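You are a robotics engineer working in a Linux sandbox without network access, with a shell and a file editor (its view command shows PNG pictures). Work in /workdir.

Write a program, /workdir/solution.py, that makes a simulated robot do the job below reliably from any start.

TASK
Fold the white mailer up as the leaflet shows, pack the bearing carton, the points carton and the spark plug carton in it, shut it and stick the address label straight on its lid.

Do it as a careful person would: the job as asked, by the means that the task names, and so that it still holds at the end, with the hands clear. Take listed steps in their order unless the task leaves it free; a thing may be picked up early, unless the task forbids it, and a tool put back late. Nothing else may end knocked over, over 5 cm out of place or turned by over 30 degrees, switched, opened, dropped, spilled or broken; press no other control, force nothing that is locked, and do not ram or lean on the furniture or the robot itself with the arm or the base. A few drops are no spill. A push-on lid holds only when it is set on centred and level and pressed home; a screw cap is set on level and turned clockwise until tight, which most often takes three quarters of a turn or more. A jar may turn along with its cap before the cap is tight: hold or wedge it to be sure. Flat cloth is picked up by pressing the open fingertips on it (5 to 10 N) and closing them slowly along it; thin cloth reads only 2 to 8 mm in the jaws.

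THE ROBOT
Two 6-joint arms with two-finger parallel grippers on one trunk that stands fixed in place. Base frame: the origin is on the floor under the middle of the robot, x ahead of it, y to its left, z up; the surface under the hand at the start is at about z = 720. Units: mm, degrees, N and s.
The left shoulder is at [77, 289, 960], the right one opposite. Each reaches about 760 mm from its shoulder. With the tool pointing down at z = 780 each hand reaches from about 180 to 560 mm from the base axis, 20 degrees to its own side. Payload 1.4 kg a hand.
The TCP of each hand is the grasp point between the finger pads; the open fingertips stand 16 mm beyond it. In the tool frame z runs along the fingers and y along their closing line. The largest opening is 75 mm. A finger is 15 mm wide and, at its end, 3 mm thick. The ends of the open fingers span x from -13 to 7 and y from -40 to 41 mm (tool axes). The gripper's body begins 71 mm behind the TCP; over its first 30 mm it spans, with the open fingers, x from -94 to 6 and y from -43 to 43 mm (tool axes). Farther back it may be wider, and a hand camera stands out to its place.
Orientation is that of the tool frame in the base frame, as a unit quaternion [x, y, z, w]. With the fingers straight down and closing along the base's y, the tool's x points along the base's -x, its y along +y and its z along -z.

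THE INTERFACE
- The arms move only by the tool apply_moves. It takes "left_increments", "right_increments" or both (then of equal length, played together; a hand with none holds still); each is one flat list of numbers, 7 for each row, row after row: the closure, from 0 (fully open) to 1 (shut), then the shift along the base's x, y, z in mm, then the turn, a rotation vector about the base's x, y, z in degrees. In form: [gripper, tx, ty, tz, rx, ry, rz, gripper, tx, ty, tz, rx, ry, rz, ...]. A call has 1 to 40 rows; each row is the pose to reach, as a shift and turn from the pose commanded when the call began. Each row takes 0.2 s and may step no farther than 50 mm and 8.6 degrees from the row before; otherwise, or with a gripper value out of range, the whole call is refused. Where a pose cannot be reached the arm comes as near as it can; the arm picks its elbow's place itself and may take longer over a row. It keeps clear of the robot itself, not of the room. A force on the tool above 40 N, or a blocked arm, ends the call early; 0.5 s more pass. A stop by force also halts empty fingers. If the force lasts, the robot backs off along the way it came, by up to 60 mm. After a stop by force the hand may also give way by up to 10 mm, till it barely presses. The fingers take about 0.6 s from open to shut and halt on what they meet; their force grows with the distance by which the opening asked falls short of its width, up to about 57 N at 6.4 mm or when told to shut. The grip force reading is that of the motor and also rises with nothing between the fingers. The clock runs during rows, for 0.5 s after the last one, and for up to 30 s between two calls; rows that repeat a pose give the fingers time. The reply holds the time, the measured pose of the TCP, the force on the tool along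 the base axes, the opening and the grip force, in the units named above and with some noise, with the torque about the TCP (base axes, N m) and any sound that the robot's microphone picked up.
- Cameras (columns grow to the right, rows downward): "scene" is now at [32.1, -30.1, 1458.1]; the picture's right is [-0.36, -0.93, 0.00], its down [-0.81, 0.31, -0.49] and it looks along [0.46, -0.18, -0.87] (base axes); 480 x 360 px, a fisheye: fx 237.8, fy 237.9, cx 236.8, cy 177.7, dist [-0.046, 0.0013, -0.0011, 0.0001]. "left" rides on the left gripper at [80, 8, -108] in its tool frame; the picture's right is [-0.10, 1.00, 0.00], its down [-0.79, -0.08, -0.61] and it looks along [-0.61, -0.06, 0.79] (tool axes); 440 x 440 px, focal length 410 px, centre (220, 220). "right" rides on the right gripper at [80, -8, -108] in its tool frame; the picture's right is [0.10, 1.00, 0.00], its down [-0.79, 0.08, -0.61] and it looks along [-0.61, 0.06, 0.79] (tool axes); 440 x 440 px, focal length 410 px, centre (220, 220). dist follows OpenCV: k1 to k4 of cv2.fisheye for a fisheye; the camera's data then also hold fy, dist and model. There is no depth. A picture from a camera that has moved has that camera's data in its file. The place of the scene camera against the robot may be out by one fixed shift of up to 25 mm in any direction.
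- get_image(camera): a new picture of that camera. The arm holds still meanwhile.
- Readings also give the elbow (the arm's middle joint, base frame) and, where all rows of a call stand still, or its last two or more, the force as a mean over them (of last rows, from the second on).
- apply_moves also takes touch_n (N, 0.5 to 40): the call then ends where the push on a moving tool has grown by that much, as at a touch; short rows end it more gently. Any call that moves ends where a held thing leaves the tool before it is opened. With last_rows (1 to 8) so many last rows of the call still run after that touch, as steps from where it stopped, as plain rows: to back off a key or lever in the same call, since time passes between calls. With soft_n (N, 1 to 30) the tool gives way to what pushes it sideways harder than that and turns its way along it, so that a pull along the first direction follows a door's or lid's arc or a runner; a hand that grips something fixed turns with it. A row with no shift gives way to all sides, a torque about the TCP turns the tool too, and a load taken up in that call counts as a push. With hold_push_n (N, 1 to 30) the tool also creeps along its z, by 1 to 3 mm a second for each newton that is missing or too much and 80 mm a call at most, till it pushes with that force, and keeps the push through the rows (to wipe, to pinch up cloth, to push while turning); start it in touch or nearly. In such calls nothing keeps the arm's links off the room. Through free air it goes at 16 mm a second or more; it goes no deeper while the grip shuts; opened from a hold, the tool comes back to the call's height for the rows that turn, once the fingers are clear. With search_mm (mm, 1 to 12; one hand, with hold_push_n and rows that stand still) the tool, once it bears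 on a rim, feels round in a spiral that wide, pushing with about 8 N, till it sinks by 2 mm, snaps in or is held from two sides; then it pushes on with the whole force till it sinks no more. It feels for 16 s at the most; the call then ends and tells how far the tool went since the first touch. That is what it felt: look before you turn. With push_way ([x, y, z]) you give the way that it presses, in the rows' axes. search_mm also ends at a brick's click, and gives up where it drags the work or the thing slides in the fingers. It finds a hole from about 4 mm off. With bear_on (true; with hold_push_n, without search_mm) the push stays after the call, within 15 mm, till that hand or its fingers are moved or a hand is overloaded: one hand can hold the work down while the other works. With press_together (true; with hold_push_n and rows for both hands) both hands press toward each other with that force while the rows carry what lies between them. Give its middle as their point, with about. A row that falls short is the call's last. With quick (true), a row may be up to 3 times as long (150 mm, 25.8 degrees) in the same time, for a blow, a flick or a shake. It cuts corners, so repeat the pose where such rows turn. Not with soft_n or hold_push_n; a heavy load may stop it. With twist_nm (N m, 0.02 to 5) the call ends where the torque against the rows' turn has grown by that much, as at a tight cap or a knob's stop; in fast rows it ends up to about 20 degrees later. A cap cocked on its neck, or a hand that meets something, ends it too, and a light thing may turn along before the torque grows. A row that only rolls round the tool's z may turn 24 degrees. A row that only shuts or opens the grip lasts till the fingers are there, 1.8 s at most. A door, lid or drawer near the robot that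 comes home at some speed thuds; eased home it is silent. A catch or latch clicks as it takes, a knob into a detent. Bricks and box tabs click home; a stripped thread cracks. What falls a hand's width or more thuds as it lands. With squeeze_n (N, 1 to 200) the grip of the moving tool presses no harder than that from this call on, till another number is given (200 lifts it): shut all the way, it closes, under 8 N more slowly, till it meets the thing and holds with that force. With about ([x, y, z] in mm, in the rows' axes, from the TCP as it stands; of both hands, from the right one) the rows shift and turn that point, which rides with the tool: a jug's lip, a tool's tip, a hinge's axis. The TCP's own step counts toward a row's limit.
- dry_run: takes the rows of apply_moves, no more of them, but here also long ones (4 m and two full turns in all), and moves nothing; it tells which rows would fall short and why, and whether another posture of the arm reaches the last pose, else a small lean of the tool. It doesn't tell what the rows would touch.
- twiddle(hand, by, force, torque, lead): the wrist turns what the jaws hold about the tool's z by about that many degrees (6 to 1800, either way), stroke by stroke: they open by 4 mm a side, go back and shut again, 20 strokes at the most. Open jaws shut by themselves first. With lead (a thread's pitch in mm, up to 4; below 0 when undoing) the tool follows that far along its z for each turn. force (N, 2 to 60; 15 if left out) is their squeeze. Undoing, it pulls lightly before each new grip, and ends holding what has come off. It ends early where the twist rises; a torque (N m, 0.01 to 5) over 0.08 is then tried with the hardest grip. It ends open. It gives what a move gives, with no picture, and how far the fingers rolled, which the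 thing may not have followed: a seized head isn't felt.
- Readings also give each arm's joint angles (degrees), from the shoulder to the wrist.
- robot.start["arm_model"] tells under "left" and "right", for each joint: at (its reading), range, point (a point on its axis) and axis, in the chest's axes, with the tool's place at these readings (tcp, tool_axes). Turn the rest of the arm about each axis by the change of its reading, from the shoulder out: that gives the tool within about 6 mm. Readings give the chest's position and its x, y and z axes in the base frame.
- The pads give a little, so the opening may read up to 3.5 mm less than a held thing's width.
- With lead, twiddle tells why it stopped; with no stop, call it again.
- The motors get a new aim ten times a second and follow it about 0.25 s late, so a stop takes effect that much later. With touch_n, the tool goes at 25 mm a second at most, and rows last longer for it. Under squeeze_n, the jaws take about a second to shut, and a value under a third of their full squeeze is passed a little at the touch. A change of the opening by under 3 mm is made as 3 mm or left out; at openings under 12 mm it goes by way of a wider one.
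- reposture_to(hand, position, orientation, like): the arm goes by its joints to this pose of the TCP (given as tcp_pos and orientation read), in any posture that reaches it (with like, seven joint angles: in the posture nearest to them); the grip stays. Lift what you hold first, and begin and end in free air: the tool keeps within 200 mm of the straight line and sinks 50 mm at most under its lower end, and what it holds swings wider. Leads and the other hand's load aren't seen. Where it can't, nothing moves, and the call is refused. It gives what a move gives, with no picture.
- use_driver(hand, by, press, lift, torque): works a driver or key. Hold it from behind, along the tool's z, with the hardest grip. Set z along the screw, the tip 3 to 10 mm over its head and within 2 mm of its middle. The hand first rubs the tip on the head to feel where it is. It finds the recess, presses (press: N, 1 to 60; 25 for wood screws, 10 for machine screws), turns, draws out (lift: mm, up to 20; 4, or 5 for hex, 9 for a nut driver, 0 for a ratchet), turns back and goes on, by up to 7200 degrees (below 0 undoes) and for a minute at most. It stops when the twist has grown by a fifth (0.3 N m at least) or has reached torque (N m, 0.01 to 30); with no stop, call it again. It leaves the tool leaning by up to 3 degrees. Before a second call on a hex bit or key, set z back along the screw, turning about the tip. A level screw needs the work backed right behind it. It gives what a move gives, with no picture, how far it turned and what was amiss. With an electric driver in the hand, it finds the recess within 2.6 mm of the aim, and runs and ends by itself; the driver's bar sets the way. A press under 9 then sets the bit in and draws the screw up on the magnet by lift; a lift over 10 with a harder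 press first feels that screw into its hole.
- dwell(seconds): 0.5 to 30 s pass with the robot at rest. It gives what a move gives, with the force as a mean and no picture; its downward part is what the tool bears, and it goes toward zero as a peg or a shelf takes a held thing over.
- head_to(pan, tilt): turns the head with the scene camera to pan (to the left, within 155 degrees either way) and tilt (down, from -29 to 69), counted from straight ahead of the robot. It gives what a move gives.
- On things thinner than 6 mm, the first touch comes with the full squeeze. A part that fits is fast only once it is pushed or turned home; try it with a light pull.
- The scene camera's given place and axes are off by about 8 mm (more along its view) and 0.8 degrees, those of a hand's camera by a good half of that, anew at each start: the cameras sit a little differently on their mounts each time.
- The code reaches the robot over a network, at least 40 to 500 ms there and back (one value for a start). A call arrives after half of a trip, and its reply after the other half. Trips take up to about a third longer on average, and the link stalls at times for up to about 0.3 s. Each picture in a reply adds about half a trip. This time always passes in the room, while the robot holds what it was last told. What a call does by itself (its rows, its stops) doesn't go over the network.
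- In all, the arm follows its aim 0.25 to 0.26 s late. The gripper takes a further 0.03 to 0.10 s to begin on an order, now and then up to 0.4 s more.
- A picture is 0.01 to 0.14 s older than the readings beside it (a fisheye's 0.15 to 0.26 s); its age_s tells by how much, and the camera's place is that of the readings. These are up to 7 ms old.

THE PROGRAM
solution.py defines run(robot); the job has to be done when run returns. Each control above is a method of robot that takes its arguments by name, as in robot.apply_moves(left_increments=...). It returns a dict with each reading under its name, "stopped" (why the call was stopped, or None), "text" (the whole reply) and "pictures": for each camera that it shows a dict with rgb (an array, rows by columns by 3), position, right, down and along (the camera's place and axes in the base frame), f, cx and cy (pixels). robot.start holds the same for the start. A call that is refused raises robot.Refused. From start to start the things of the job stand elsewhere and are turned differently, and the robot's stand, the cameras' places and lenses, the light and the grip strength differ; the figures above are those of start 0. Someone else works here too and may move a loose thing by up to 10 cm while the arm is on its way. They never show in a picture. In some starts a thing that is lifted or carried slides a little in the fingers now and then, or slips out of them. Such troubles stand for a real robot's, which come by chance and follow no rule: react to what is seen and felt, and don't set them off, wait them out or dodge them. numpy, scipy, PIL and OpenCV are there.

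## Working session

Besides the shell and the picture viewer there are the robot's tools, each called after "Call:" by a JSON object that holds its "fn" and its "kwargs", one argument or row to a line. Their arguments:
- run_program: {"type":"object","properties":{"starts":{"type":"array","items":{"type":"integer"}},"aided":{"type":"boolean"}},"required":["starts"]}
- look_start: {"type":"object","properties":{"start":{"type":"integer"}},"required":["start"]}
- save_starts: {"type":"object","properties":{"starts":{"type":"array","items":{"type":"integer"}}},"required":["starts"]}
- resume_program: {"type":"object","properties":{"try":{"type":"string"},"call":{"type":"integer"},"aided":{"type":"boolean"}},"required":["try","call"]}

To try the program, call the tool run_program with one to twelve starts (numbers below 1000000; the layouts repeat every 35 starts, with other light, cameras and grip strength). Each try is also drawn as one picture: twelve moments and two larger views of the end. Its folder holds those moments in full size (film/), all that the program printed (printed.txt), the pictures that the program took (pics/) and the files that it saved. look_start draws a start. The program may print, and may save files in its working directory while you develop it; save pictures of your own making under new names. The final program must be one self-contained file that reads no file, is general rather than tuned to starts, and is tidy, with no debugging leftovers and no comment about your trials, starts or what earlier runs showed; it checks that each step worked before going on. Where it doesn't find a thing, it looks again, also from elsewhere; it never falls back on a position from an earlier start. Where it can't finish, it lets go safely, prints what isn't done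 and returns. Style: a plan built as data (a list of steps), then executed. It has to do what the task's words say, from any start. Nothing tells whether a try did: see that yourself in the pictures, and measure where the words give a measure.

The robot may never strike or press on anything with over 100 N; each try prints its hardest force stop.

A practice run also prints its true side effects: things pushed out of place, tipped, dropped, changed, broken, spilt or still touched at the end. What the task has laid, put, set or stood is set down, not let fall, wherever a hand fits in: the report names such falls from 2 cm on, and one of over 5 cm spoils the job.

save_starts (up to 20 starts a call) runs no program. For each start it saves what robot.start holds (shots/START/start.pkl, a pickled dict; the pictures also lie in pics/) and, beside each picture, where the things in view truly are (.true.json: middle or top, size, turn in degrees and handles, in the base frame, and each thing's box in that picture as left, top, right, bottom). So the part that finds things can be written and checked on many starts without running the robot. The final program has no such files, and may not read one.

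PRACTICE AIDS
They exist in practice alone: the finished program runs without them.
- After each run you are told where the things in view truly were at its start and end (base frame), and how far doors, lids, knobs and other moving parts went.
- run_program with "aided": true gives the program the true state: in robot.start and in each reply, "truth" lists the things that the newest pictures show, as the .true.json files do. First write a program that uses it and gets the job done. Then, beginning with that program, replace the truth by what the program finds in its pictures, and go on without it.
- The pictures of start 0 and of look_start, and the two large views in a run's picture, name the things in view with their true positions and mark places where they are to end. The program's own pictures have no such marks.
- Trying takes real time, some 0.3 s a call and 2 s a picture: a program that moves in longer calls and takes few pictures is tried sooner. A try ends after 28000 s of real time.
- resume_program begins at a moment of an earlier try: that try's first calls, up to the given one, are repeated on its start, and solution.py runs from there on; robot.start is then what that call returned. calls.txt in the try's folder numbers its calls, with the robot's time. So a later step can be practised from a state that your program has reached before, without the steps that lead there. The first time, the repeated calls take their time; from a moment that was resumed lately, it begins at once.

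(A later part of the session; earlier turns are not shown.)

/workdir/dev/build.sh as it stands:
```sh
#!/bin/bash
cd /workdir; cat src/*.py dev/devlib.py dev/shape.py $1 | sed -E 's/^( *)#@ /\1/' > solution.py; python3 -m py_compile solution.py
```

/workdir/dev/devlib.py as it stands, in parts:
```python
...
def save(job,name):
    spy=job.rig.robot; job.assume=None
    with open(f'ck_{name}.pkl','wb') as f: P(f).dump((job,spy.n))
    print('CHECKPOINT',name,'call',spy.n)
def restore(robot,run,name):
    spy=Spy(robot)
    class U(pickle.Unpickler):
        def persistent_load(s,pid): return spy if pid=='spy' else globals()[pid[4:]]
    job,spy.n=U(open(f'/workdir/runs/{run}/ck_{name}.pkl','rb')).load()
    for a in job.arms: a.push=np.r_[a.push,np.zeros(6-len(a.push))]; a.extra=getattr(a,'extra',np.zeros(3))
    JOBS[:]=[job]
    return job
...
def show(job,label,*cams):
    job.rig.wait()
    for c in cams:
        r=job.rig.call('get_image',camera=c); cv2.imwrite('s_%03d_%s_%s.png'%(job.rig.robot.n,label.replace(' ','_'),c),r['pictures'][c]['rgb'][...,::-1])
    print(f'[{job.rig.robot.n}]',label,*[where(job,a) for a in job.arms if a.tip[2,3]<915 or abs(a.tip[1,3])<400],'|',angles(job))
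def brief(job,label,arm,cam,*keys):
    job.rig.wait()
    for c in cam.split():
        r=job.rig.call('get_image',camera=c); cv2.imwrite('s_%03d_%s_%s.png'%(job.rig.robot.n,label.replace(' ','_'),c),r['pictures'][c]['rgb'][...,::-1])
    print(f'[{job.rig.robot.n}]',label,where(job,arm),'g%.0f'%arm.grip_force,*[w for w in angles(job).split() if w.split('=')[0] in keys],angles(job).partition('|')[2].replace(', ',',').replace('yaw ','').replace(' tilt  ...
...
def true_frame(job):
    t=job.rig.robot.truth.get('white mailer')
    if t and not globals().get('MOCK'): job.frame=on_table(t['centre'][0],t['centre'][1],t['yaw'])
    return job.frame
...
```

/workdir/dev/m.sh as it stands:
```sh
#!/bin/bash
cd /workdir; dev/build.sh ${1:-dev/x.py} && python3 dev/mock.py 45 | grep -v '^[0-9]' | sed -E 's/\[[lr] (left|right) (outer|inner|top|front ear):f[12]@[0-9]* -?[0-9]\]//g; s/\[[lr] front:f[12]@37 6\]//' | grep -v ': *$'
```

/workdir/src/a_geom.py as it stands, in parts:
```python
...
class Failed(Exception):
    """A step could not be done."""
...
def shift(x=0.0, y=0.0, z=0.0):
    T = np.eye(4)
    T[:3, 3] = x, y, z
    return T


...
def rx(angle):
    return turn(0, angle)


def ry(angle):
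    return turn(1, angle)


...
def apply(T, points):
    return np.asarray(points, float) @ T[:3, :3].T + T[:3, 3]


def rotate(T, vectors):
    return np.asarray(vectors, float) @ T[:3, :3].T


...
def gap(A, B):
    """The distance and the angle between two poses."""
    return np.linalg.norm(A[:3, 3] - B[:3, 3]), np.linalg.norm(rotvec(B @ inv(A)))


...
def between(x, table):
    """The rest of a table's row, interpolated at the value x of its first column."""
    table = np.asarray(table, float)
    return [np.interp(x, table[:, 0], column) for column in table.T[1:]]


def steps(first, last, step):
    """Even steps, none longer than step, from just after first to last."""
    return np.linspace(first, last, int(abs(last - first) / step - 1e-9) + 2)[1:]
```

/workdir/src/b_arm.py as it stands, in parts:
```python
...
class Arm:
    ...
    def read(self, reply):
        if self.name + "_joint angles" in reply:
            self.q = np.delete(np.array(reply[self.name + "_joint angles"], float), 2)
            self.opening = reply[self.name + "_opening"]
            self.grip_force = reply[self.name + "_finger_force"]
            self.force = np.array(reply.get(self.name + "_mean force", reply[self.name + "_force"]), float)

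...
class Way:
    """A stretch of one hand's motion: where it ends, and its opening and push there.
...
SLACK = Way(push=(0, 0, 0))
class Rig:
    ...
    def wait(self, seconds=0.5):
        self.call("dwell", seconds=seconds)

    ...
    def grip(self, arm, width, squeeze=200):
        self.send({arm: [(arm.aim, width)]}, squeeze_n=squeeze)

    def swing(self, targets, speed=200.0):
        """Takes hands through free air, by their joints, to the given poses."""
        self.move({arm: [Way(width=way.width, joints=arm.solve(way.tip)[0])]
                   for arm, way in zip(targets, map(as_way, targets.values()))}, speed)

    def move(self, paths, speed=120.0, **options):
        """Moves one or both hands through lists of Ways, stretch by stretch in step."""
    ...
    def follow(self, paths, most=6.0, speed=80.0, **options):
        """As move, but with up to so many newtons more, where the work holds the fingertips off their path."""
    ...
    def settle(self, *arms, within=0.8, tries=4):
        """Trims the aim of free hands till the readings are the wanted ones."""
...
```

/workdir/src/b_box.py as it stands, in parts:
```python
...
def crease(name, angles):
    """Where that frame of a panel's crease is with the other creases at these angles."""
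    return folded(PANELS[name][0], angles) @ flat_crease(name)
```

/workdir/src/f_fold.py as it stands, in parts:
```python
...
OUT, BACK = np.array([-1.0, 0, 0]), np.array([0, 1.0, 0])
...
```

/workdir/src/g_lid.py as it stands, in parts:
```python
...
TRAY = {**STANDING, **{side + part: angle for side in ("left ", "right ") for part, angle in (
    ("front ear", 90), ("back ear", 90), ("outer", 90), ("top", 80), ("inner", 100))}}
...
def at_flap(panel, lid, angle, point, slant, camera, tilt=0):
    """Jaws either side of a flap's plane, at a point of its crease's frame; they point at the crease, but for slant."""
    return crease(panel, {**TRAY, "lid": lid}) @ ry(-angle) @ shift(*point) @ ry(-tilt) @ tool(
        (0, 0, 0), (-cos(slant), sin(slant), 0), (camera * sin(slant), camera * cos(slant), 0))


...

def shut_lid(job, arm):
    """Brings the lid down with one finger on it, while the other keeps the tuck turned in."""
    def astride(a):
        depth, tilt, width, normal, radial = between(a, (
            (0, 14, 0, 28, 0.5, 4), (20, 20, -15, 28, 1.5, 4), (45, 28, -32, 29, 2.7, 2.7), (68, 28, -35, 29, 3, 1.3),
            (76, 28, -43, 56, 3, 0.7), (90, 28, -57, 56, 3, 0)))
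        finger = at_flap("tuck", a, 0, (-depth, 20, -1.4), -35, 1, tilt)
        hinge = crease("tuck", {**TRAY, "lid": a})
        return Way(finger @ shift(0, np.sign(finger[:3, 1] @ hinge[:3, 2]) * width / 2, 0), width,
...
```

```bash
cd /workdir; cat dev/sheet.py; ls runs/064_start18/ runs/064_start18/film; head -c 2500 runs/064_start18/printed.txt
```

```text
import cv2,glob,sys,os,numpy as np
# contact sheet of the s_*.png of the newest (or given) run: sheet.py [run] [pattern] [first] [last] [size]
run=sys.argv[1] if len(sys.argv)>1 and sys.argv[1]!='-' else os.path.basename(max(glob.glob('/workdir/runs/*'),key=os.path.getmtime))
pat=sys.argv[2] if len(sys.argv)>2 else ''
f=sorted(glob.glob(f'/workdir/runs/{run}/s_*{pat}*.png'),key=lambda x:int(os.path.basename(x).split('_')[1]))
if len(sys.argv)>4: f=f[int(sys.argv[3]):int(sys.argv[4])]
S=int(sys.argv[5]) if len(sys.argv)>5 else 330
ims=[]
for x in f:
    im=cv2.imread(x); im=im[70:270,140:340] if 'scene' in x else im[::-1,::-1]
    im=cv2.resize(im,(S,S),interpolation=cv2.INTER_CUBIC if 'scene' in x else cv2.INTER_AREA); cv2.putText(im,os.path.basename(x)[2:-4],(3,14),0,.5,(0,255,255),1); ims.append(im)
if os.path.exists('/workdir/v/a.png'): os.remove('/workdir/v/a.png')
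if ims:
    n=min(len(ims),1700//S); ims+=[0*ims[0]]*(-len(ims)%n)
    cv2.imwrite('/workdir/v/a.png',np.vstack([np.hstack(ims[i:i+n]) for i in range(0,len(ims),n)]))
print(run,len(f))
runs/064_start18/:
calls.txt
ck_flaps.pkl
ck_packed.pkl
ck_wings.pkl
film
film.png
log.txt
moves.txt
pics
printed.txt
s_603_start_scene.png
s_641_down_left.png
s_646_packed_scene.png
s_684_down_right.png
s_689_packed_scene.png
s_724_down_left.png
s_729_packed_scene.png
s_755_pinched_left.png
s_769_turned_scene.png
s_785_before_left.png
s_798_astride_left.png
s_804_flat_left.png
s_807_flap_done_scene.png
s_814_wing_scene.png
s_840_pinched_right.png
s_854_turned_scene.png
s_870_before_right.png
s_883_astride_right.png
s_889_flat_right.png
s_892_flap_done_scene.png
s_906_pinched_right.png
s_920_turned_scene.png
s_931_flaps_scene.png
solution.py

runs/064_start18/film:
00_1097s.png
01_1097s.png
02_1158s.png
03_1160s.png
04_1224s.png
05_1287s.png
06_1351s.png
07_1433s.png
08_1495s.png
09_1554s.png
10_1622s.png
11_1623s.png
[603] start |  | [430, 14, 721] yaw -89 tilt 0
[618] lifted l [-428.1  -30.1   89.5] F[-0.3 -0.3 -2.2] w52 g6 
[641] down l [-26.4  -4.1   5.9] F[-0.9 -1.7  4.3] w52 g6 
[646] packed l [-220.2  -41.3  166.7] F[ 0.2  0.  -1. ] w59 | bW=89 fW=91 LinW=100 Llidwing=2 LWtop=80 lid=0 RinW=100 Rlidwing=-1 RWtop=80 tuck=0 | [430, 14, 721] yaw -89 tilt 0
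bearing carton [-32.   -1.4  12. ] 91.0
[661] lifted r [284.4  12.1  93.5] F[-0.3 -0.2 -1.2] w39 g11 
[684] down r [ 8.2  3.6 12.7] F[ 2.4 -0.7  2.8] w39 g12 
[689] packed l [-220.2  -36.3  173.6] F[ 0.1  0.4 -0.4] w59 r [219.2 -39.6 169.5] F[-0.4  0.2 -1. ] w47 | bW=89 fW=91 LinW=100 Llidwing=2 LWtop=80 lid=0 RinW=100 Rlidwing=-1 RWtop=80 tuck=0 | [430, 23, 721] yaw -89 tilt 0
points carton [12.2 11.8 13. ] 90.0
[704] lifted l [-311.   136.5   88.3] F[ 0.1 -0.4 -1.4] w24 g9 
[724] down l [44.5  5.8 26.6] F[-1.2 -1.4  7.3] w24 g9 
[729] packed l [-219.9  -39.4  168.5] F[ 0.4  1.8 -0.1] w31 r [228.9 -37.1 174.5] F[-0.3  0.2 -0.5] w47 | bW=89 fW=91 LinW=100 Llidwing=2 LWtop=80 lid=0 RinW=100 Rlidwing=-1 RWtop=80 tuck=0 | [431, 23, 721] yaw -89 tilt 0
spark plug carton [55.2  9.  15. ] -89.0
CHECKPOINT packed call 729
[755] pinched l [-117.5   60.7  145.4] F[-0.4 -2.3  0.6] w2 g55 bW=90 fW=90 Llidwing=1 lid=0 Rlidwing=-1  [431,26,721] -89
[769] turned l [-80.3  35.9 145.1] F[-0.1 -4.   4. ] w2 g55 bW=86 fW=90 Llidwing=106 lid=3 Rlidwing=-1 tuck=0  [431,26,721] -89
[773] let go l [-125.3  -14.7  186.1] F[ 1.2  1.1 -0.2] w24 g0 bW=89 fW=90 Llidwing=62 lid=1 Rlidwing=-1 tuck=0  [431,26,721] -89
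[785] before l [-142.4   45.6  130.6] F[ 0.2 -0.4 -0.8] w45 g0 bW=89 fW=90 Llidwing=62 lid=1 Rlidwing=-1  [431,26,721] -89
[798] astride l [-67.7  44.7 129.7] F[-1.6  1.6 -1. ] w45 g0 fW=90 Llidwing=121 lid=-2 tuck=0  [431,26,721] -89
[804] flat l [-67.9  60.5 132.9] F[-0.5 -2.   1.7] w6 g11 fW=90 Llidwing=172 lid=0 tuck=0  [431,26,721] -89
[807] flap done l [-141.7   42.   129.7] F[ 1.  -1.9  0.8] w50 g0 fW=90 Llidwing=104 Rlidwing=-1  [431,26,721] -89
[814] wing l [-220.1  -39.8  168.9] F[-0.3  1.   0.1] w50 r [221.1 -41.9 168.6] F[-0.5 -0.2 -1.2] w40 | LbE=90 LinW=100 Llidwing=104 LoutW=90 LWtop=80 RbE=90 RfE=90 RinW=99 Rlidwing=-1 RWtop=80 | [431, 26, 721] yaw -89 tilt 0
[840] pinched r [117.9  60.6 143.4] F[-0.1  0.9  0. ] w2 g55 fW=90 Llidwing=103 Rlidwing=0  [432,31,722] -88
[854] turned r [ 86.3  35.6 142.8] F[ 1.5 -1.2 -0.7] w2 g55 Llidwing=103 lid=0 Rlidwing=105 tuck=0  [432,31,722] -88
[858] let go r [126.1 -13.1 188.4]
```

View /workdir/runs/064_start18/film.png

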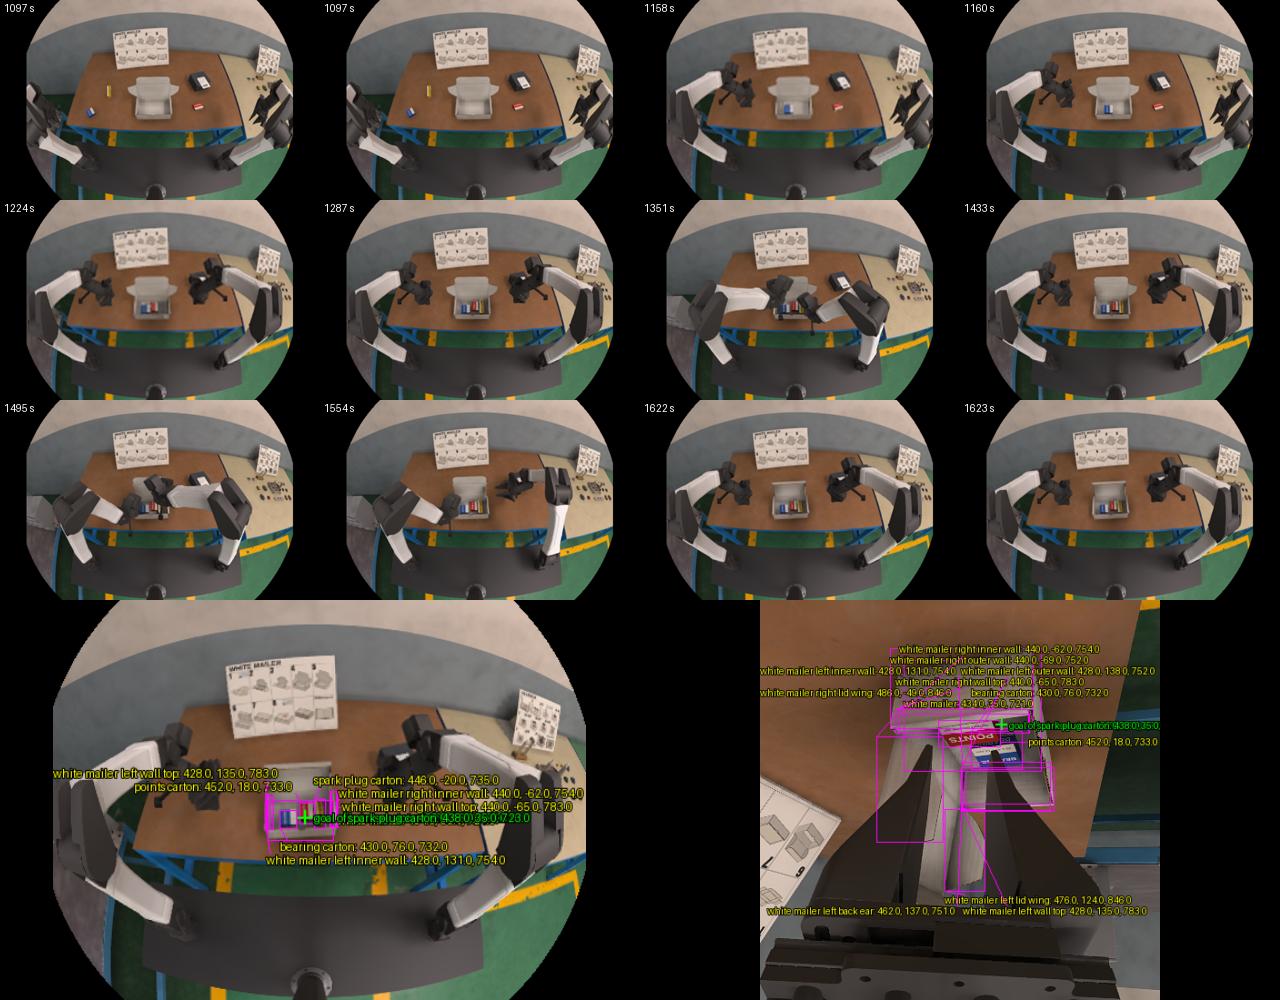

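```bash
cd /workdir; cp dev/x.py dev/pack0.py; python3 - <<'E'
s=open('src/g_lid.py').read()
i=s.index('def shut_lid')
s=s[:i]+'''SHUTTING = (        # the lid's angle; the back finger's depth, gap and tilt; the opening; the push on and along the lid
    (-5, -45, 14, 5, 52, 0, 0), (-5, -22, 14, 5, 52, 0, 3), (-2, 0, 12, 0, 50, 0, 7), (0, 14, 4, -3, 42, 0, 8),
    (8, 22, 1.4, -15, 38, 1.5, 8), (20, 31, 1.4, -29, 34, 2.7, 8), (45, 31, 1.4, -30, 34, 2.7, 4),
    (70, 31, 1.4, -30, 34, 3, 2), (76, 31, 1.4, -43, 56, 3.5, 1), (90, 31, 1.4, -57, 56, 4, 0))


def shut_lid(job, arm):
    """Brings the lid down with one finger on it, while the other keeps the tuck turned in."""
    def astride(stage, squeezing=False):
        a, depth, clear, tilt, width, normal, radial = between(stage, np.c_[range(len(SHUTTING)), SHUTTING])
        finger = at_flap("tuck", a, 0, (-depth, 20, -clear), -35, 1, tilt)
        hinge = crease("tuck", {**TRAY, "lid": a})
        return Way(finger @ shift(0, np.sign(finger[:3, 1] @ hinge[:3, 2]) * width / 2, 0), 0 if squeezing else width,
                   rotate(hinge, (-radial, 0, normal)))

    #@ K=('lid','tuck','Llidwing','Rlidwing','fW','bW'); base={**TRAY,'tuck':58,'left wing':104,'right wing':104}; job.assume={**base,'lid':-5}; TOUCH.update(['lid','front','tuck'])
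    job.swing(arm, Way(shift(-50, 0, 10) @ astride(0).tip, 52))
    job.move(arm, astride(0))
    job.rig.settle(arm)
    #@ brief(job,'before',arm,arm.name,*K)
    for stage in steps(0, 5, 1 / 3):
        #@ job.assume={**base,'lid':np.interp(stage,range(10),[r[0] for r in SHUTTING]),'tuck':np.interp(stage,(1,2,3),(58,90,112))}
        job.follow(arm, astride(stage), most=4)
        #@ brief(job,'s%.1f'%stage,arm,(arm.name+' scene')*int(stage%1<.01),*K)
    for stage in (*steps(5, 7, 0.2), *steps(7, 9, 0.4)):
        #@ job.assume={**base,'lid':np.interp(stage,range(10),[r[0] for r in SHUTTING]),'tuck':np.interp(stage,(7,8,9),(112,100,90))}
        job.follow(arm, astride(stage), most=3)
        if gap(arm.tip, arm.wanted)[0] > 25:
            raise Failed('the lid jams')
        #@ brief(job,'s%.1f'%stage,arm,(arm.name+' scene')*int((stage+.001)%1<.01),*K)
    for force in (6, 9, 12):
        job.move(arm, Way(push=(0, 0, -force)))
        #@ brief(job,'press',arm,'',*K)
    job.rig.wait(10)
    #@ brief(job,'home',arm,'',*K)
    job.move(arm, SLACK, shift(z=80) @ astride(9).tip, speed=40)
    #@ brief(job,'shut',arm,'scene',*K)


'''
open('src/g_lid.py','w').write(s)
E
cat > dev/x.py <<'E'
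def run(robot):
    job=restore(robot,'064_start18','flaps')
    rig,L,R=job.rig,job.left,job.right; show(job,'start','scene'); true_frame(job)
    shut_lid(job,R); rig.wait(20); show(job,'end','scene'); save(job,'shut')
E
dev/m.sh
```

```text
-- start
  m1 line 1203: [r ROOM 2] [r AIMROOM@[ 26.  54.  30.  79.  59. -61.] 5]
  m2 line 1204: [r AIMROOM@[ 30.  64.  12.  84.  61. -55.] 0] [r ROOM -4] UNREACHABLE {'right': (-3, [31.0, 63.0, 13.0, 83.0, 61.0, -54.0])}
-- before
  m3 line 1209: [r AIMROOM@[ 31.  60.  19.  79.  61. -54.] 1] [r ROOM -3] UNREACHABLE {'right': (1, [31.0, 61.0, 20.0, 78.0, 61.0, -54.0])}
-- s0.3
  m4 line 1209: [r AIMROOM@[ 32.  58.  25.  76.  62. -54.] 2] [r ROOM -1]
-- s0.7
  m5 line 1209: [r ROOM 3]
-- s1.0
  m6 line 1209: [r ROOM 8]
-- s1.3
-- s1.7
-- s2.0
-- s2.3
-- s2.7
-- s3.0
-- s3.3
-- s3.7
-- s4.0
-- s4.3
-- s4.7
-- s5.0
-- s5.2
-- s5.4
-- s5.6
-- s5.8
-- s6.0
-- s6.2
-- s6.4
-- s6.6
-- s6.8
-- s7.0
-- s7.4
-- s7.8
-- s8.2
-- s8.6
-- s9.0
-- press
-- press
  m35 line 1218: [r LOAD@120mm -13]
-- press
-- home
-- shut
-- end
```

```bash
cd /workdir; sed -i 's/(-5, -45, 14, 5, 52, 0, 0), (-5, -22, 14, 5, 52, 0, 3), (-2, 0, 12, 0, 50, 0, 7)/(-5, -45, 14, 12, 52, 0, 0), (-5, -22, 14, 8, 52, 0, 3), (-2, 0, 12, 2, 50, 0, 7)/; s/(-depth, 20, -clear), -35, 1, tilt)/(-depth, 20, -clear), np.interp(stage, (0, 4), (-48, -35)), 1, tilt)/' src/g_lid.py; dev/m.sh | grep -v '^-- s'
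```

```text
-- before
-- press
-- press
  m35 line 1218: [r LOAD@120mm -13]
-- press
-- home
-- end
```

Call:
{"fn": "resume_program", "kwargs": {
  "try": "064_start18",
  "call": 931,
  "aided": true
}}

```text
start 18: the program ran to its end; ended at 1765 s after 104 calls; force stops 0; side effects: pk mailer flap is still touched; picture: runs/065_start18/film.png
truly, at the start (base frame, mm): white mailer middle [434.0, 31.0, 721.0], turned -88.0 degrees; bearing carton middle [612.0, 225.0, 729.0], turned 66.0 degrees; white mailer inside top [438.0, 31.0, 723.0], turned -88.0 degrees; points carton middle [446.0, -271.0, 730.0], turned -70.0 degrees; spark plug carton middle [565.0, 334.0, 732.0], turned -166.0 degrees; address label middle [598.0, -321.0, 795.0], turned -72.0 degrees; white mailer right front ear middle [347.0, -100.0, 721.0], turned to -0.0 degrees (shut 90.0, open 0.0); white mailer front wall middle [342.0, 28.0, 721.0], turned to 0.0 degrees (shut 90.0, open 0.0); white mailer right outer wall middle [438.0, -103.0, 721.0], turned to 0.0 degrees (shut 90.0, open 0.0); white mailer right wall top middle [439.0, -137.0, 721.0], turned to 0.0 degrees (shut 90.0, open 0.0); white mailer right inner wall middle [440.0, -171.0, 721.0], turned to 0.0 degrees (shut 90.0, open 0.0); white mailer left front ear middle [339.0, 155.0, 721.0], turned to -0.0 degrees (shut 90.0, open 0.0); white mailer right back ear middle [529.0, -94.0, 721.0], turned to 0.0 degrees (shut 90.0, open 0.0); white mailer left inner wall middle [428.0, 232.0, 721.0], turned to 0.0 degrees (shut 90.0, open 0.0); white mailer back wall middle [526.0, 33.0, 721.0], turned to -0.0 degrees (shut 90.0, open 0.0); white mailer left outer wall middle [430.0, 164.0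, 721.0], turned to 0.0 degrees (shut 90.0, open 0.0)
truly, at the end (base frame, mm): white mailer middle [485.0, 45.0, 721.0], turned -76.0 degrees; bearing carton middle [472.0, 84.0, 732.0], turned 15.0 degrees; address label middle [598.0, -321.0, 795.0], turned -72.0 degrees; white mailer tuck flap middle [441.0, 34.0, 868.0], turned to 56.1 degrees (shut 90.0, open 0.0); white mailer front wall middle [425.0, 30.0, 752.0], turned to 90.2 degrees (shut 90.0, open 0.0); white mailer lid middle [506.0, 50.0, 827.0], turned to 41.3 degrees (shut 90.0, open 0.0); white mailer left lid wing middle [468.0, 130.0, 813.0], turned to 103.2 degrees (shut 90.0, open 0.0); white mailer left wall top middle [461.0, 142.0, 783.0], turned to 78.4 degrees (shut 90.0, open 0.0); white mailer left inner wall middle [462.0, 138.0, 754.0], turned to 100.8 degrees (shut 90.0, open 0.0); white mailer left outer wall middle [461.0, 145.0, 752.0], turned to 89.7 degrees (shut 90.0, open 0.0); white mailer back wall middle [544.0, 59.0, 752.0], turned to 90.4 degrees (shut 90.0, open 0.0); label feeder middle [635.0, -309.0, 757.0], turned -72.0 degrees
truly, parts that move: white mailer right front ear turns from 90 (shut) to 0 (open) degrees: -0 at the start, -0 to -0 on the way, -0 at the end; white mailer front wall turns from 90 (shut) to 0 (open) degrees: 0 at the start, 0 to 90.7 on the way, 90.2 at the end; white mailer right outer wall turns from 90 (shut) to 0 (open) degrees: 0 at the start, 0 to 0 on the way, 0 at the end; white mailer right wall top turns from 90 (shut) to 0 (open) degrees: 0 at the start, 0 to 80.1 on the way, 80.1 at the end; white mailer right inner wall turns from 90 (shut) to 0 (open) degrees: 0 at the start, 0 to 100.4 on the way, 99.1 at the end; white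 mailer left front ear turns from 90 (shut) to 0 (open) degrees: -0 at the start, -0 to 89.6 on the way, 89.6 at the end; white mailer right back ear turns from 90 (shut) to 0 (open) degrees: 0 at the start, 0 to 0 on the way, 0 at the end; white mailer left inner wall turns from 90 (shut) to 0 (open) degrees: 0 at the start, 0 to 101.3 on the way, 100.8 at the end

[973] s3.7 r [ 23.6   4.5 158.4] F[ 2.  -3.7  9.6] w40 g3 bW=91 fW=90 lid=33 Rlidwing=103 tuck=73  [434,35,721] -86
[977] s4.0 r [ 26.7  26.9 136.5] F[ 1.2 -4.   2.2] w37 g1 fW=90 lid=50 Rlidwing=103 tuck=64  [478,42,721] -76
[979] s4.3 r [ 25.7  26.4 137.1] F[-0.4  2.3  2.6] w37 g0 fW=90 lid=50 Rlidwing=103 tuck=63  [478,42,721] -76
[981] s4.7 r [ 24.4  25.5 137.9] F[-0.9  2.9  1.9] w34 g0 fW=90 lid=51 Rlidwing=103 tuck=62  [479,43,721] -76
[985] s5.0 r [ 25.1  18.4 132.5] F[-1.1  2.9  1.1] w34 g0 fW=90 lid=52 Rlidwing=103 tuck=61  [479,43,721] -76
[987] s5.2 r [ 28.8   7.8 127. ] F[-1.2  3.2  1.4] w34 g1 fW=90 lid=54 Rlidwing=103 tuck=59  [479,42,721] -76
[989] s5.4 r [ 28.    1.6 125.2] F[-1.2  3.1  0.9] w34 g0 fW=90 lid=55 Rlidwing=103 tuck=58  [479,42,721] -76
[991] s5.6 r [ 27.5  -6.5 122.3] F[-0.8  3.   0.7] w34 g0 fW=90 lid=58 Rlidwing=103 tuck=58  [479,42,721] -76
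[993] s5.8 r [ 26.7 -10.4 120.3] F[-0.6  2.9  0.6] w34 g0 fW=90 lid=59 Rlidwing=103 tuck=58  [479,42,721] -76
[997] s6.0 r [ 21.7 -17.4 117.8] F[-1.1  2.3  0.6] w34 g0 fW=90 lid=61 tuck=58 
[999] s6.2 r [ 24.5 -25.  108.6] F[-0.8  1.4  1.2] w34 g0 fW=90 lid=64 tuck=58 
[1001] s6.4 r [ 25.  -29.9 101. ] F[-0.3  1.1  1. ] w34 g0 fW=90 lid=66 tuck=58 
[1003] s6.6 r [ 23.9 -31.7  95.3] F[0.4 0.5 0.9] w34 g0 fW=90 lid=68 tuck=58 
[1005] s6.8 r [ 23.1 -32.7  89.5] F[ 1.6 -0.8  2.6] w34 g0 fW=90 lid=70 tuck=58 
[1009] s7.0 r [ 20.6 -37.4  81.8] F[ 1.3 -0.6  2.3] w34 g0 fW=90 lid=71 tuck=58 
[1011] s7.4 r [ 17.4 -37.2  81.8] F[ 1.5 -1.9  1.9] w43 g0 fW=90 lid=70 tuck=59 
[1013] s7.8 r [ 15.4 -44.6  75.8] F[ 1.2 -1.   1.7] w51 g0 fW=90 lid=70 tuck=59 
[1015] s8.2 r [ 16.1 -51.6  65. ] F[ 1.1 -1.5  1.8] w56 g0 fW=90 lid=73 tuck=60 
[1017] s8.6 r [ 21.1 -58.1  51.7] F[-0.3  0.1  1.8] w56 g0 fW=90 lid=76 tuck=60 
[1021] s9.0 r [ 21.8 -56.8  43.9] F[-0.3 -0.5  1.9] w56 g0 fW=90 lid=79 tuck=62 
[1023] press r [ 37.7 -76.7  17.4] F[ 1.1 -1.   7.2] w56 g0 fW=90 lid=47 tuck=58 
[1025] press r [ 36.1 -77.9  17.5] F[-0.6  1.   6.7] w56 g0 fW=90 lid=47 tuck=58 
[1027] press r [ 36.3 -78.   16.8] F[-1.   0.9  8.2] w56 g0 fW=90 lid=47 tuck=58 
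[1029] home r [ 36.  -77.8  17. ] F[-0.7  0.3  9.5] w56 g0 fW=90 lid=47 tuck=58 
[1032] shut r [ 19.8 -51.3 126.6] F[-0.1 -0.1 -1.6] w56 g0 fW=90 lid=42 tuck=56  [485,45,721] -76
[1035] end l [-212.9  -27.   176.3] F[ 0.1  0.6 -0.3] w40 r [ 17.8 -49.7 130.3] F[-0.2 -0.1 -1. ] w56 | fW=90 LWtop=78 lid=41 tuck=56 | [485, 45, 721] yaw -76 tilt 0
CHECKPOINT shut call 1035
```

```bash
cd /workdir; head -16 runs/065_start18/printed.txt; head -16 runs/065_start18/moves.txt; python3 dev/sheet.py 065_start18 '' 0 10
```

```text
[933] start l [-212.6  -30.1  169.3] F[ 0.2  0.6 -0.7] w40 r [226.9 -54.6 168.4] F[-0.3 -1.2  0. ] w24 | bW=89 fW=90 LinW=101 LWtop=78 lid=-5 RinW=99 RWtop=80 tuck=58 | [434, 35, 721] yaw -86 tilt 0
[945] before r [ 19.8  65.9 222.5] F[-0.3  0.6 -0.6] w52 g0 bW=89 fW=90 lid=-5 tuck=58  [434,35,721] -86
[947] s0.3 r [ 21.3  58.7 211.5] F[ 1.  -2.4 -0.5] w52 g0 bW=90 fW=90 lid=-4 tuck=61  [434,35,721] -86
[949] s0.7 r [ 21.9  59.7 203.4] F[ 1.  -2.1  0. ] w52 g0 bW=90 fW=90 lid=-1 tuck=63  [434,35,721] -86
[953] s1.0 r [ 22.7  60.8 196.8] F[ 1.4 -2.5  0.5] w52 g0 bW=91 fW=90 lid=1 tuck=63  [434,35,721] -86
[955] s1.3 r [ 22.6  57.8 190.7] F[ 1.2 -2.2  1.7] w52 g0 bW=91 fW=90 lid=5 tuck=63  [434,35,721] -86
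[957] s1.7 r [ 22.7  52.8 185.5] F[ 1.9 -2.6  3.5] w52 g0 bW=91 fW=90 lid=10 tuck=64  [434,35,721] -86
[961] s2.0 r [ 22.8  49.  183.6] F[ 2.7 -2.7  5.8] w49 g1 bW=91 lid=12 Rlidwing=103 tuck=64  [434,35,721] -86
[963] s2.3 r [ 22.3  46.1 182.1] F[ 3.2 -2.8  7.3] w49 g0 bW=91 fW=90 lid=13 Rlidwing=103 tuck=67  [434,35,721] -86
[965] s2.7 r [ 22.3  44.7 180.8] F[ 4.  -3.2  9.2] w45 g2 bW=91 fW=90 lid=13 Rlidwing=103 tuck=70  [434,35,721] -86
[969] s3.0 r [ 21.2  38.3 178.4] F[ 5.  -4.2 11.6] w43 g2 bW=91 fW=90 lid=15 Rlidwing=103 tuck=72  [434,35,721] -86
[971] s3.3 r [ 22.   19.1 169.4] F[ 3.  -4.5 11.6] w40 g2 bW=91 fW=90 lid=24 Rlidwing=103 tuck=73  [434,35,721] -86
[973] s3.7 r [ 23.6   4.5 158.4] F[ 2.  -3.7  9.6] w40 g3 bW=91 fW=90 lid=33 Rlidwing=103 tuck=73  [434,35,721] -86
[977] s4.0 r [ 26.7  26.9 136.5] F[ 1.2 -4.   2.2] w37 g1 fW=90 lid=50 Rlidwing=103 tuck=64  [478,42,721] -76
[979] s4.3 r [ 25.7  26.4 137.1] F[-0.4  2.3  2.6] w37 g0 fW=90 lid=50 Rlidwing=103 tuck=63  [478,42,721] -76
[981] s4.7 r [ 24.4  25.5 137.9] F[-0.9  2.9  1.9] w34 g0 fW=90 lid=51 Rlidwing=103 tuck=62  [479,43,721] -76
934 r want[ 70.  64. 232.] miss[ 2. -0. -1.] push[0. 0. 0.] w52 g0
935 r want[ 20.  64. 222.] miss[-2. -5.  0.] push[0. 0. 0.] w52 g0
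946 r want[ 20.  63. 215.] miss[-0. -4. -1.] push[ 0.1 -0.3 -0.9] w52 g0
948 r want[ 20.  63. 208.] miss[ 1. -3. -4.] push[-0.  -0.  -1.7] w52 g0
950 r want[ 20.  62. 201.] miss[ 2.  0. -4.] push[-0.1  0.1 -2.2] w52 g0
954 r want[ 20.  58. 195.] miss[ 2.  1. -2.] push[-0.3  0.  -3.2] w52 g0
956 r want[ 20.  55. 188.] miss[ 3. -2. -3.] push[-0.4 -0.  -4.1] w52 g0
958 r want[ 20.  53. 182.] miss[ 3. -4.  1.] push[-0.7  0.2 -5.2] w49 g0
962 r want[ 20.  50. 178.] miss[ 2. -3.  5.] push[-1.3  0.8 -6.1] w49 g0
964 r want[ 20.  47. 174.] miss[ 2. -2.  8.] push[-1.9  1.5 -7.4] w45 g0
966 r want[ 20.  44. 169.] miss[ 1. -3. 10.] push[-2.7  2.1 -9. ] w43 g2
970 r want[ 20.  39. 167.] miss[  2. -16.   4.] push[ -2.6   2.2 -10. ] w40 g2
972 r want[ 20.  35. 165.] miss[  3. -26.  -3.] push[ -2.1   2.5 -10. ] w40 g3
974 r want[ 20.  30. 162.] miss[  6. -20. -19.] push[-1.7  3.1 -9.3] w37 g2
978 r want[ 20.  25. 158.] miss[  6.   1. -22.] push[-1.2  2.8 -5.8] w37 g0
980 r want[ 20.  20. 154.] miss[  4.   6. -16.] push[-0.5  1.5 -4.7] w34 g1
065_start18 10
```

View /workdir/v/a.png

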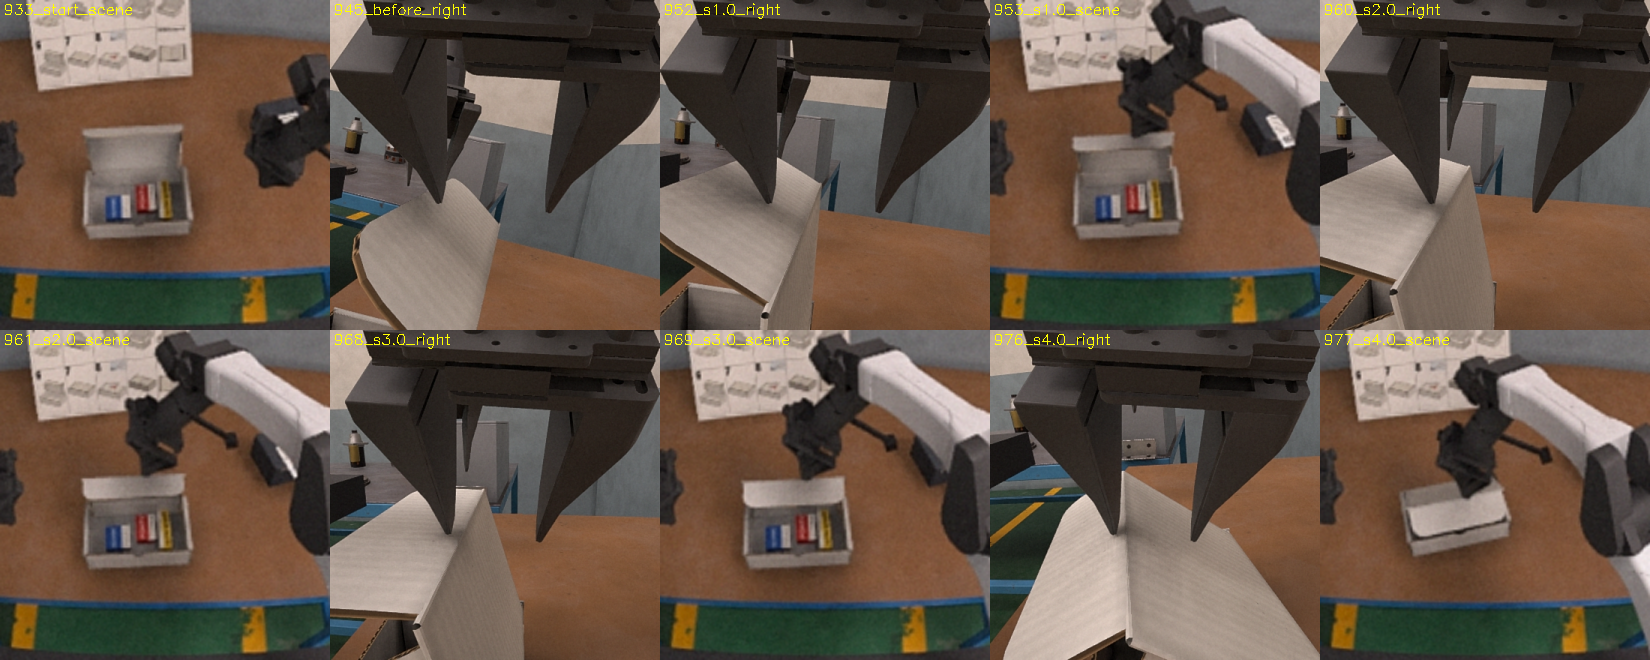

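```bash
cd /workdir; python3 - <<'E'
s=open('src/g_lid.py').read()
i=s.index('SHUTTING = ')
s=s[:i]+'''def shut_lid(job, arm):
    """Brings the lid down with one finger on it, while the other keeps the tuck turned in."""
    def jaws(lid, point, tilt, slant, width, finger):
        T = at_flap("tuck", lid, 0, point, slant, 1, tilt)
        return T @ shift(0, -finger * np.sign(T[:3, 1] @ rotate(rx(lid), -BACK)) * width / 2, 0)

    def push(lid, along, onto):
        return rotate(crease("tuck", {**TRAY, "lid": lid}), (-along, 0, onto))

    def tucking(tuck):
        lid, tilt, slant, width, along, onto = between(tuck, (
            (58, -5, 12, -48, 58, 0, 0), (62, 5, 5, -46, 58, 1.5, 0.4), (70, 13, 0, -42, 58, 3, 0.2), (82, 15, -10, -38, 58, 4.5, 0),
            (95, 14, -18, -35, 54, 6, -0.3), (113, 14, -26, -35, 48, 7, -0.8)))
        point = apply(ry(-tuck), (40, 20, -1.4))
        return Way(jaws(lid, point, tilt, slant, width, 1), width, push(lid, along, onto))

    def astride(lid, width):
        along, onto = between(lid, ((14, 7, 1), (25, 6, 2.4), (45, 4, 2.7), (70, 2, 3)))
        return Way(jaws(lid, (-0.86 * width, 20, -1.4), -26, -35, width, -1), 0, push(lid, along, onto))

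    def pressing(lid, depth):
        return Way(jaws(lid, (-depth, 20, -1.4), np.interp(lid, (70, 76, 90), (-26, -40, -57)), -35, 66, -1), 66, push(lid, 0.5, 4))

    #@ K=('lid','tuck','Llidwing','Rlidwing','fW','bW'); base={**TRAY,'tuck':58,'left wing':104,'right wing':104}; job.assume={**base,'lid':-5}; TOUCH.update(['lid','front','tuck'])
    job.swing(arm, Way(shift(-50, 0, 25) @ tucking(58).tip, 58))
    job.move(arm, shift(z=14) @ tucking(58).tip)
    job.rig.settle(arm)
    #@ brief(job,'before',arm,arm.name,*K)
    for tuck in (58, 60, 62, 66, *steps(66, 113, 6), 113):
        #@ job.assume={**base,'lid':np.interp(tuck,(58,62,70),(-5,5,14)),'tuck':tuck}
        job.follow(arm, tucking(tuck), most=3)
        #@ brief(job,'t%d'%tuck,arm,arm.name*int(tuck in(62,113)),*K)
    job.rig.grip(arm, 0, 11)
    job.rig.wait()
    width = arm.opening if not globals().get('MOCK') else 40
    #@ brief(job,'squeezed',arm,arm.name,*K)
    for lid in steps(14, 70, 5):
        #@ job.assume={**base,'lid':lid,'tuck':114}
        job.follow(arm, astride(lid, width), most=3)
        if gap(arm.tip, arm.wanted)[0] > 25:
            raise Failed('the lid jams')
        #@ brief(job,'a%d'%lid,arm,arm.name*int(lid>60),*K)
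    job.move(arm, Way(jaws(70, (-0.86 * width, 20, -1.4), -26, -35, width, -1), width), speed=40, squeeze_n=200)
    for lid in (72, *steps(72, 90, 5)):
        #@ job.assume={**base,'lid':lid,'tuck':np.interp(lid,(70,90),(104,90))}
        job.follow(arm, pressing(lid, 0.86 * width), most=3)
        #@ brief(job,'p%d'%lid,arm,arm.name*int(lid<73),*K)
    for force in (6, 9, 12):
        job.move(arm, Way(push=(0, 0, -force)))
        #@ brief(job,'press',arm,'',*K)
    job.rig.wait(10)
    #@ brief(job,'home',arm,'',*K)
    job.move(arm, SLACK, shift(z=80) @ pressing(90, 0.86 * width).tip, speed=40)
    #@ brief(job,'shut',arm,'scene',*K)


'''
open('src/g_lid.py','w').write(s)
E
dev/m.sh | grep -v '^-- [tap][0-9]'
```

```text
-- start
-- before
-- squeezed
  m16 line 1225: [r tuck:f1@22 -1] [r lid:f2@23 -1] [r tuck:f2@34 -1]
  m17 line 1225: [r tuck:f2@39 -1] [r lid:f2@34 -1]
  m18 line 1225: [r tuck:f2@39 -1] [r lid:f2@34 -1]
  m19 line 1225: [r tuck:f2@39 -1] [r lid:f2@34 -1]
  m20 line 1225: [r tuck:f2@39 -1] [r lid:f2@34 -1]
  m21 line 1225: [r tuck:f2@39 -1] [r lid:f2@20 -1]
  m22 line 1225: [r tuck:f2@39 -1] [r lid:f2@20 -1]
  m23 line 1225: [r tuck:f2@39 -1] [r lid:f2@20 -1]
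  m24 line 1225: [r tuck:f2@39 -1] [r lid:f2@20 -1]
  m25 line 1225: [r tuck:f2@39 -1] [r lid:f2@20 -1]
  m26 line 1225: [r tuck:f2@39 -1] [r lid:f2@34 -1]
  m27 line 1225: [r tuck:f2@39 -1] [r lid:f2@34 -1]
  m28 line 1229: [r tuck:f1@24 -1]
-- press
-- press
  m36 line 1235: [r LOAD@109mm -13]
-- press
-- home
-- shut
-- end
```

Call:
{"fn": "resume_program", "kwargs": {
  "try": "064_start18",
  "call": 931,
  "aided": true
}}

```text
start 18: the program ran to its end; ended at 1770 s after 100 calls; force stops 0; side effects: none; picture: runs/066_start18/film.png
truly, at the start (base frame, mm): white mailer middle [434.0, 31.0, 721.0], turned -88.0 degrees; bearing carton middle [612.0, 225.0, 729.0], turned 66.0 degrees; white mailer inside top [438.0, 31.0, 723.0], turned -88.0 degrees; points carton middle [446.0, -271.0, 730.0], turned -70.0 degrees; spark plug carton middle [565.0, 334.0, 732.0], turned -166.0 degrees; address label middle [598.0, -321.0, 795.0], turned -72.0 degrees; white mailer right front ear middle [347.0, -100.0, 721.0], turned to -0.0 degrees (shut 90.0, open 0.0); white mailer front wall middle [342.0, 28.0, 721.0], turned to 0.0 degrees (shut 90.0, open 0.0); white mailer right outer wall middle [438.0, -103.0, 721.0], turned to 0.0 degrees (shut 90.0, open 0.0); white mailer right wall top middle [439.0, -137.0, 721.0], turned to 0.0 degrees (shut 90.0, open 0.0); white mailer right inner wall middle [440.0, -171.0, 721.0], turned to 0.0 degrees (shut 90.0, open 0.0); white mailer left front ear middle [339.0, 155.0, 721.0], turned to -0.0 degrees (shut 90.0, open 0.0); white mailer right back ear middle [529.0, -94.0, 721.0], turned to 0.0 degrees (shut 90.0, open 0.0); white mailer left inner wall middle [428.0, 232.0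, 721.0], turned to 0.0 degrees (shut 90.0, open 0.0); white mailer back wall middle [526.0, 33.0, 721.0], turned to -0.0 degrees (shut 90.0, open 0.0); white mailer left outer wall middle [430.0, 164.0, 721.0], turned to 0.0 degrees (shut 90.0, open 0.0)
truly, at the end (base frame, mm): white mailer middle [460.0, 34.0, 721.0], turned -87.0 degrees; bearing carton middle [454.0, 75.0, 732.0], turned 5.0 degrees; white mailer inside top [464.0, 34.0, 723.0], turned -87.0 degrees; points carton middle [475.0, 17.0, 733.0], turned 3.0 degrees; spark plug carton middle [468.0, -22.0, 735.0], turned -176.0 degrees; address label middle [598.0, -321.0, 795.0], turned -72.0 degrees; white mailer front wall middle [398.0, 30.0, 752.0], turned to 89.5 degrees (shut 90.0, open 0.0); white mailer tuck flap middle [401.0, 30.0, 751.0], turned to 88.1 degrees (shut 90.0, open 0.0); white mailer lid middle [461.0, 34.0, 780.0], turned to 91.5 degrees (shut 90.0, open 0.0); white mailer right wall top middle [466.0, -66.0, 783.0], turned to 80.1 degrees (shut 90.0, open 0.0); white mailer right front ear middle [431.0, -68.0, 751.0], turned to 89.6 degrees (shut 90.0, open 0.0); white mailer right lid wing middle [465.0, -53.0, 758.0], turned to 103.0 degrees (shut 90.0, open 0.0); white mailer right inner wall middle [465.0, -62.0, 754.0], turned to 99.1 degrees (shut 90.0, open 0.0); white mailer left wall top middle [454.0, 134.0, 783.0], turned to 78.4 degrees (shut 90.0, open 0.0); white mailer left lid wing middle [455.0, 121.0, 758.0], turned to 103.1 degrees (shut 90.0, open 0.0); white mailer left inner wall middle [454.0, 130.0, 754.0], turned to 100.8 degrees (shut 90.0, open 0.0)
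truly, parts that move: white mailer right front ear turns from 90 (shut) to 0 (open) degrees: -0 at the start, -0 to 89.6 on the way, 89.6 at the end; white mailer front wall turns from 90 (shut) to 0 (open) degrees: 0 at the start, 0 to 90.2 on the way, 89.5 at the end; white mailer right outer wall turns from 90 (shut) to 0 (open) degrees: 0 at the start, 0 to 89.6 on the way, 89.6 at the end; white mailer right wall top turns from 90 (shut) to 0 (open) degrees: 0 at the start, 0 to 80.1 on the way, 80.1 at the end; white mailer right inner wall turns from 90 (shut) to 0 (open) degrees: 0 at the start, 0 to 99.1 on the way, 99.1 at the end; white mailer left front ear turns from 90 (shut) to 0 (open) degrees: -0 at the start, -0 to 89.6 on the way, 89.6 at the end; white mailer right back ear turns from 90 (shut) to 0 (open) degrees: 0 at the start, 0 to 89.6 on the way, 89.6 at the end; white mailer left inner wall turns from 90 (shut) to 0 (open) degrees: 0 at the start, 0 to 100.8 on the way, 100.8 at the end
.8] F[-1.6 -0.2  3.9] w37 g10 bW=91 fW=90 Llidwing=103 lid=41 Rlidwing=103 tuck=115  [441,36,721] -89
[990] a42 r [ 20.3 -13.2 123. ] F[-1.2 -0.4  2.8] w32 g6 bW=91 fW=90 Llidwing=103 lid=47 Rlidwing=103 tuck=115  [448,36,721] -89
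[992] a46 r [ 19.2 -16.9 118.5] F[-1.4  0.1  2.4] w29 g9 bW=91 fW=90 Llidwing=103 lid=52 Rlidwing=103 tuck=115  [449,36,721] -88
[994] a51 r [ 19.1 -20.5 111.9] F[-2.  -0.2  1.6] w29 g9 bW=91 fW=90 Llidwing=103 lid=56 Rlidwing=103 tuck=115  [449,36,721] -88
[996] a56 r [ 18.8 -24.6 105. ] F[-1.8  0.5  1. ] w29 g8 bW=91 fW=90 Llidwing=103 lid=60 Rlidwing=103 tuck=115  [449,36,721] -88
[999] a60 r [ 18.6 -28.   97.1] F[-0.6 -1.5  3.4] w28 g10 bW=91 fW=90 Llidwing=103 lid=64 Rlidwing=103 tuck=115  [450,36,721] -88
[1002] a65 r [ 19.7 -30.8  91.1] F[-0.6 -1.3  3.5] w28 g8 bW=91 fW=90 Llidwing=103 lid=68 Rlidwing=103 tuck=115  [450,34,721] -88
[1005] a70 r [ 20.1 -32.6  81.4] F[-1.5 -0.1  2.7] w27 g7 bW=91 fW=90 Llidwing=103 lid=74 Rlidwing=103 tuck=115  [450,34,721] -88
[1009] p72 r [ 30.3 -49.6  60.2] F[0.3 1.1 1.9] w66 g1 bW=91 fW=90 Llidwing=103 lid=81 Rlidwing=103 tuck=97  [460,34,721] -87
[1011] p76 r [ 20.5 -52.5  62.8] F[-0.2 -0.3 -0.9] w66 g0 fW=90 Llidwing=103 lid=82 Rlidwing=103 tuck=97  [460,34,721] -87
[1013] p81 r [ 18.9 -50.9  60.4] F[ 0.9 -1.3  2.1] w66 g0 fW=90 Llidwing=103 lid=82 Rlidwing=103 tuck=96  [460,34,721] -87
[1015] p85 r [ 17.9 -48.5  58. ] F[ 1.  -1.7  2.7] w66 g0 fW=90 Llidwing=103 lid=84 Rlidwing=103 tuck=95  [460,34,721] -87
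[1017] p90 r [ 17.  -46.9  52.5] F[ 1.2 -1.8  3.2] w66 g1 fW=90 Llidwing=103 lid=87 Rlidwing=103 tuck=93  [460,34,721] -87
[1019] press r [ 18.5 -51.7  45.9] F[-0.5  0.4  4.9] w66 g2 fW=90 Llidwing=103 lid=91 Rlidwing=103 tuck=88  [460,34,721] -87
[1021] press r [ 17.5 -52.7  44.7] F[-0.2 -0.3  7.9] w66 g2 fW=90 Llidwing=103 lid=91 Rlidwing=103 tuck=88  [460,34,721] -87
[1023] press r [ 15.8 -53.   44.8] F[-0.8 -0.6 11.1] w66 g3 fW=90 Llidwing=103 lid=91 Rlidwing=103 tuck=88  [460,34,721] -87
[1025] home r [ 15.8 -53.   44.9] F[ 0.  -1.5 12.3] w66 g3 fW=90 Llidwing=103 lid=91 Rlidwing=103 tuck=88  [460,34,721] -87
[1028] shut r [ 20.  -52.2 125.7] F[-0.3 -0.3 -1.3] w66 g0 fW=90 Llidwing=103 lid=92 Rlidwing=103 tuck=88  [460,34,721] -87
[1031] end l [-212.9  -26.9  176.9] F[ 0.4  0.4 -0.2] w40 r [ 19.1 -50.1 129. ] F[-0.7  0.2 -1.3] w66 | fW=90 Llidwing=103 LWtop=78 lid=92 RfE=90 RinW=99 Rlidwing=103 RoutW=90 RWtop=80 tuck=88 | [460, 34, 721] yaw -87 tilt 0
CHECKPOINT shut call 1031
```

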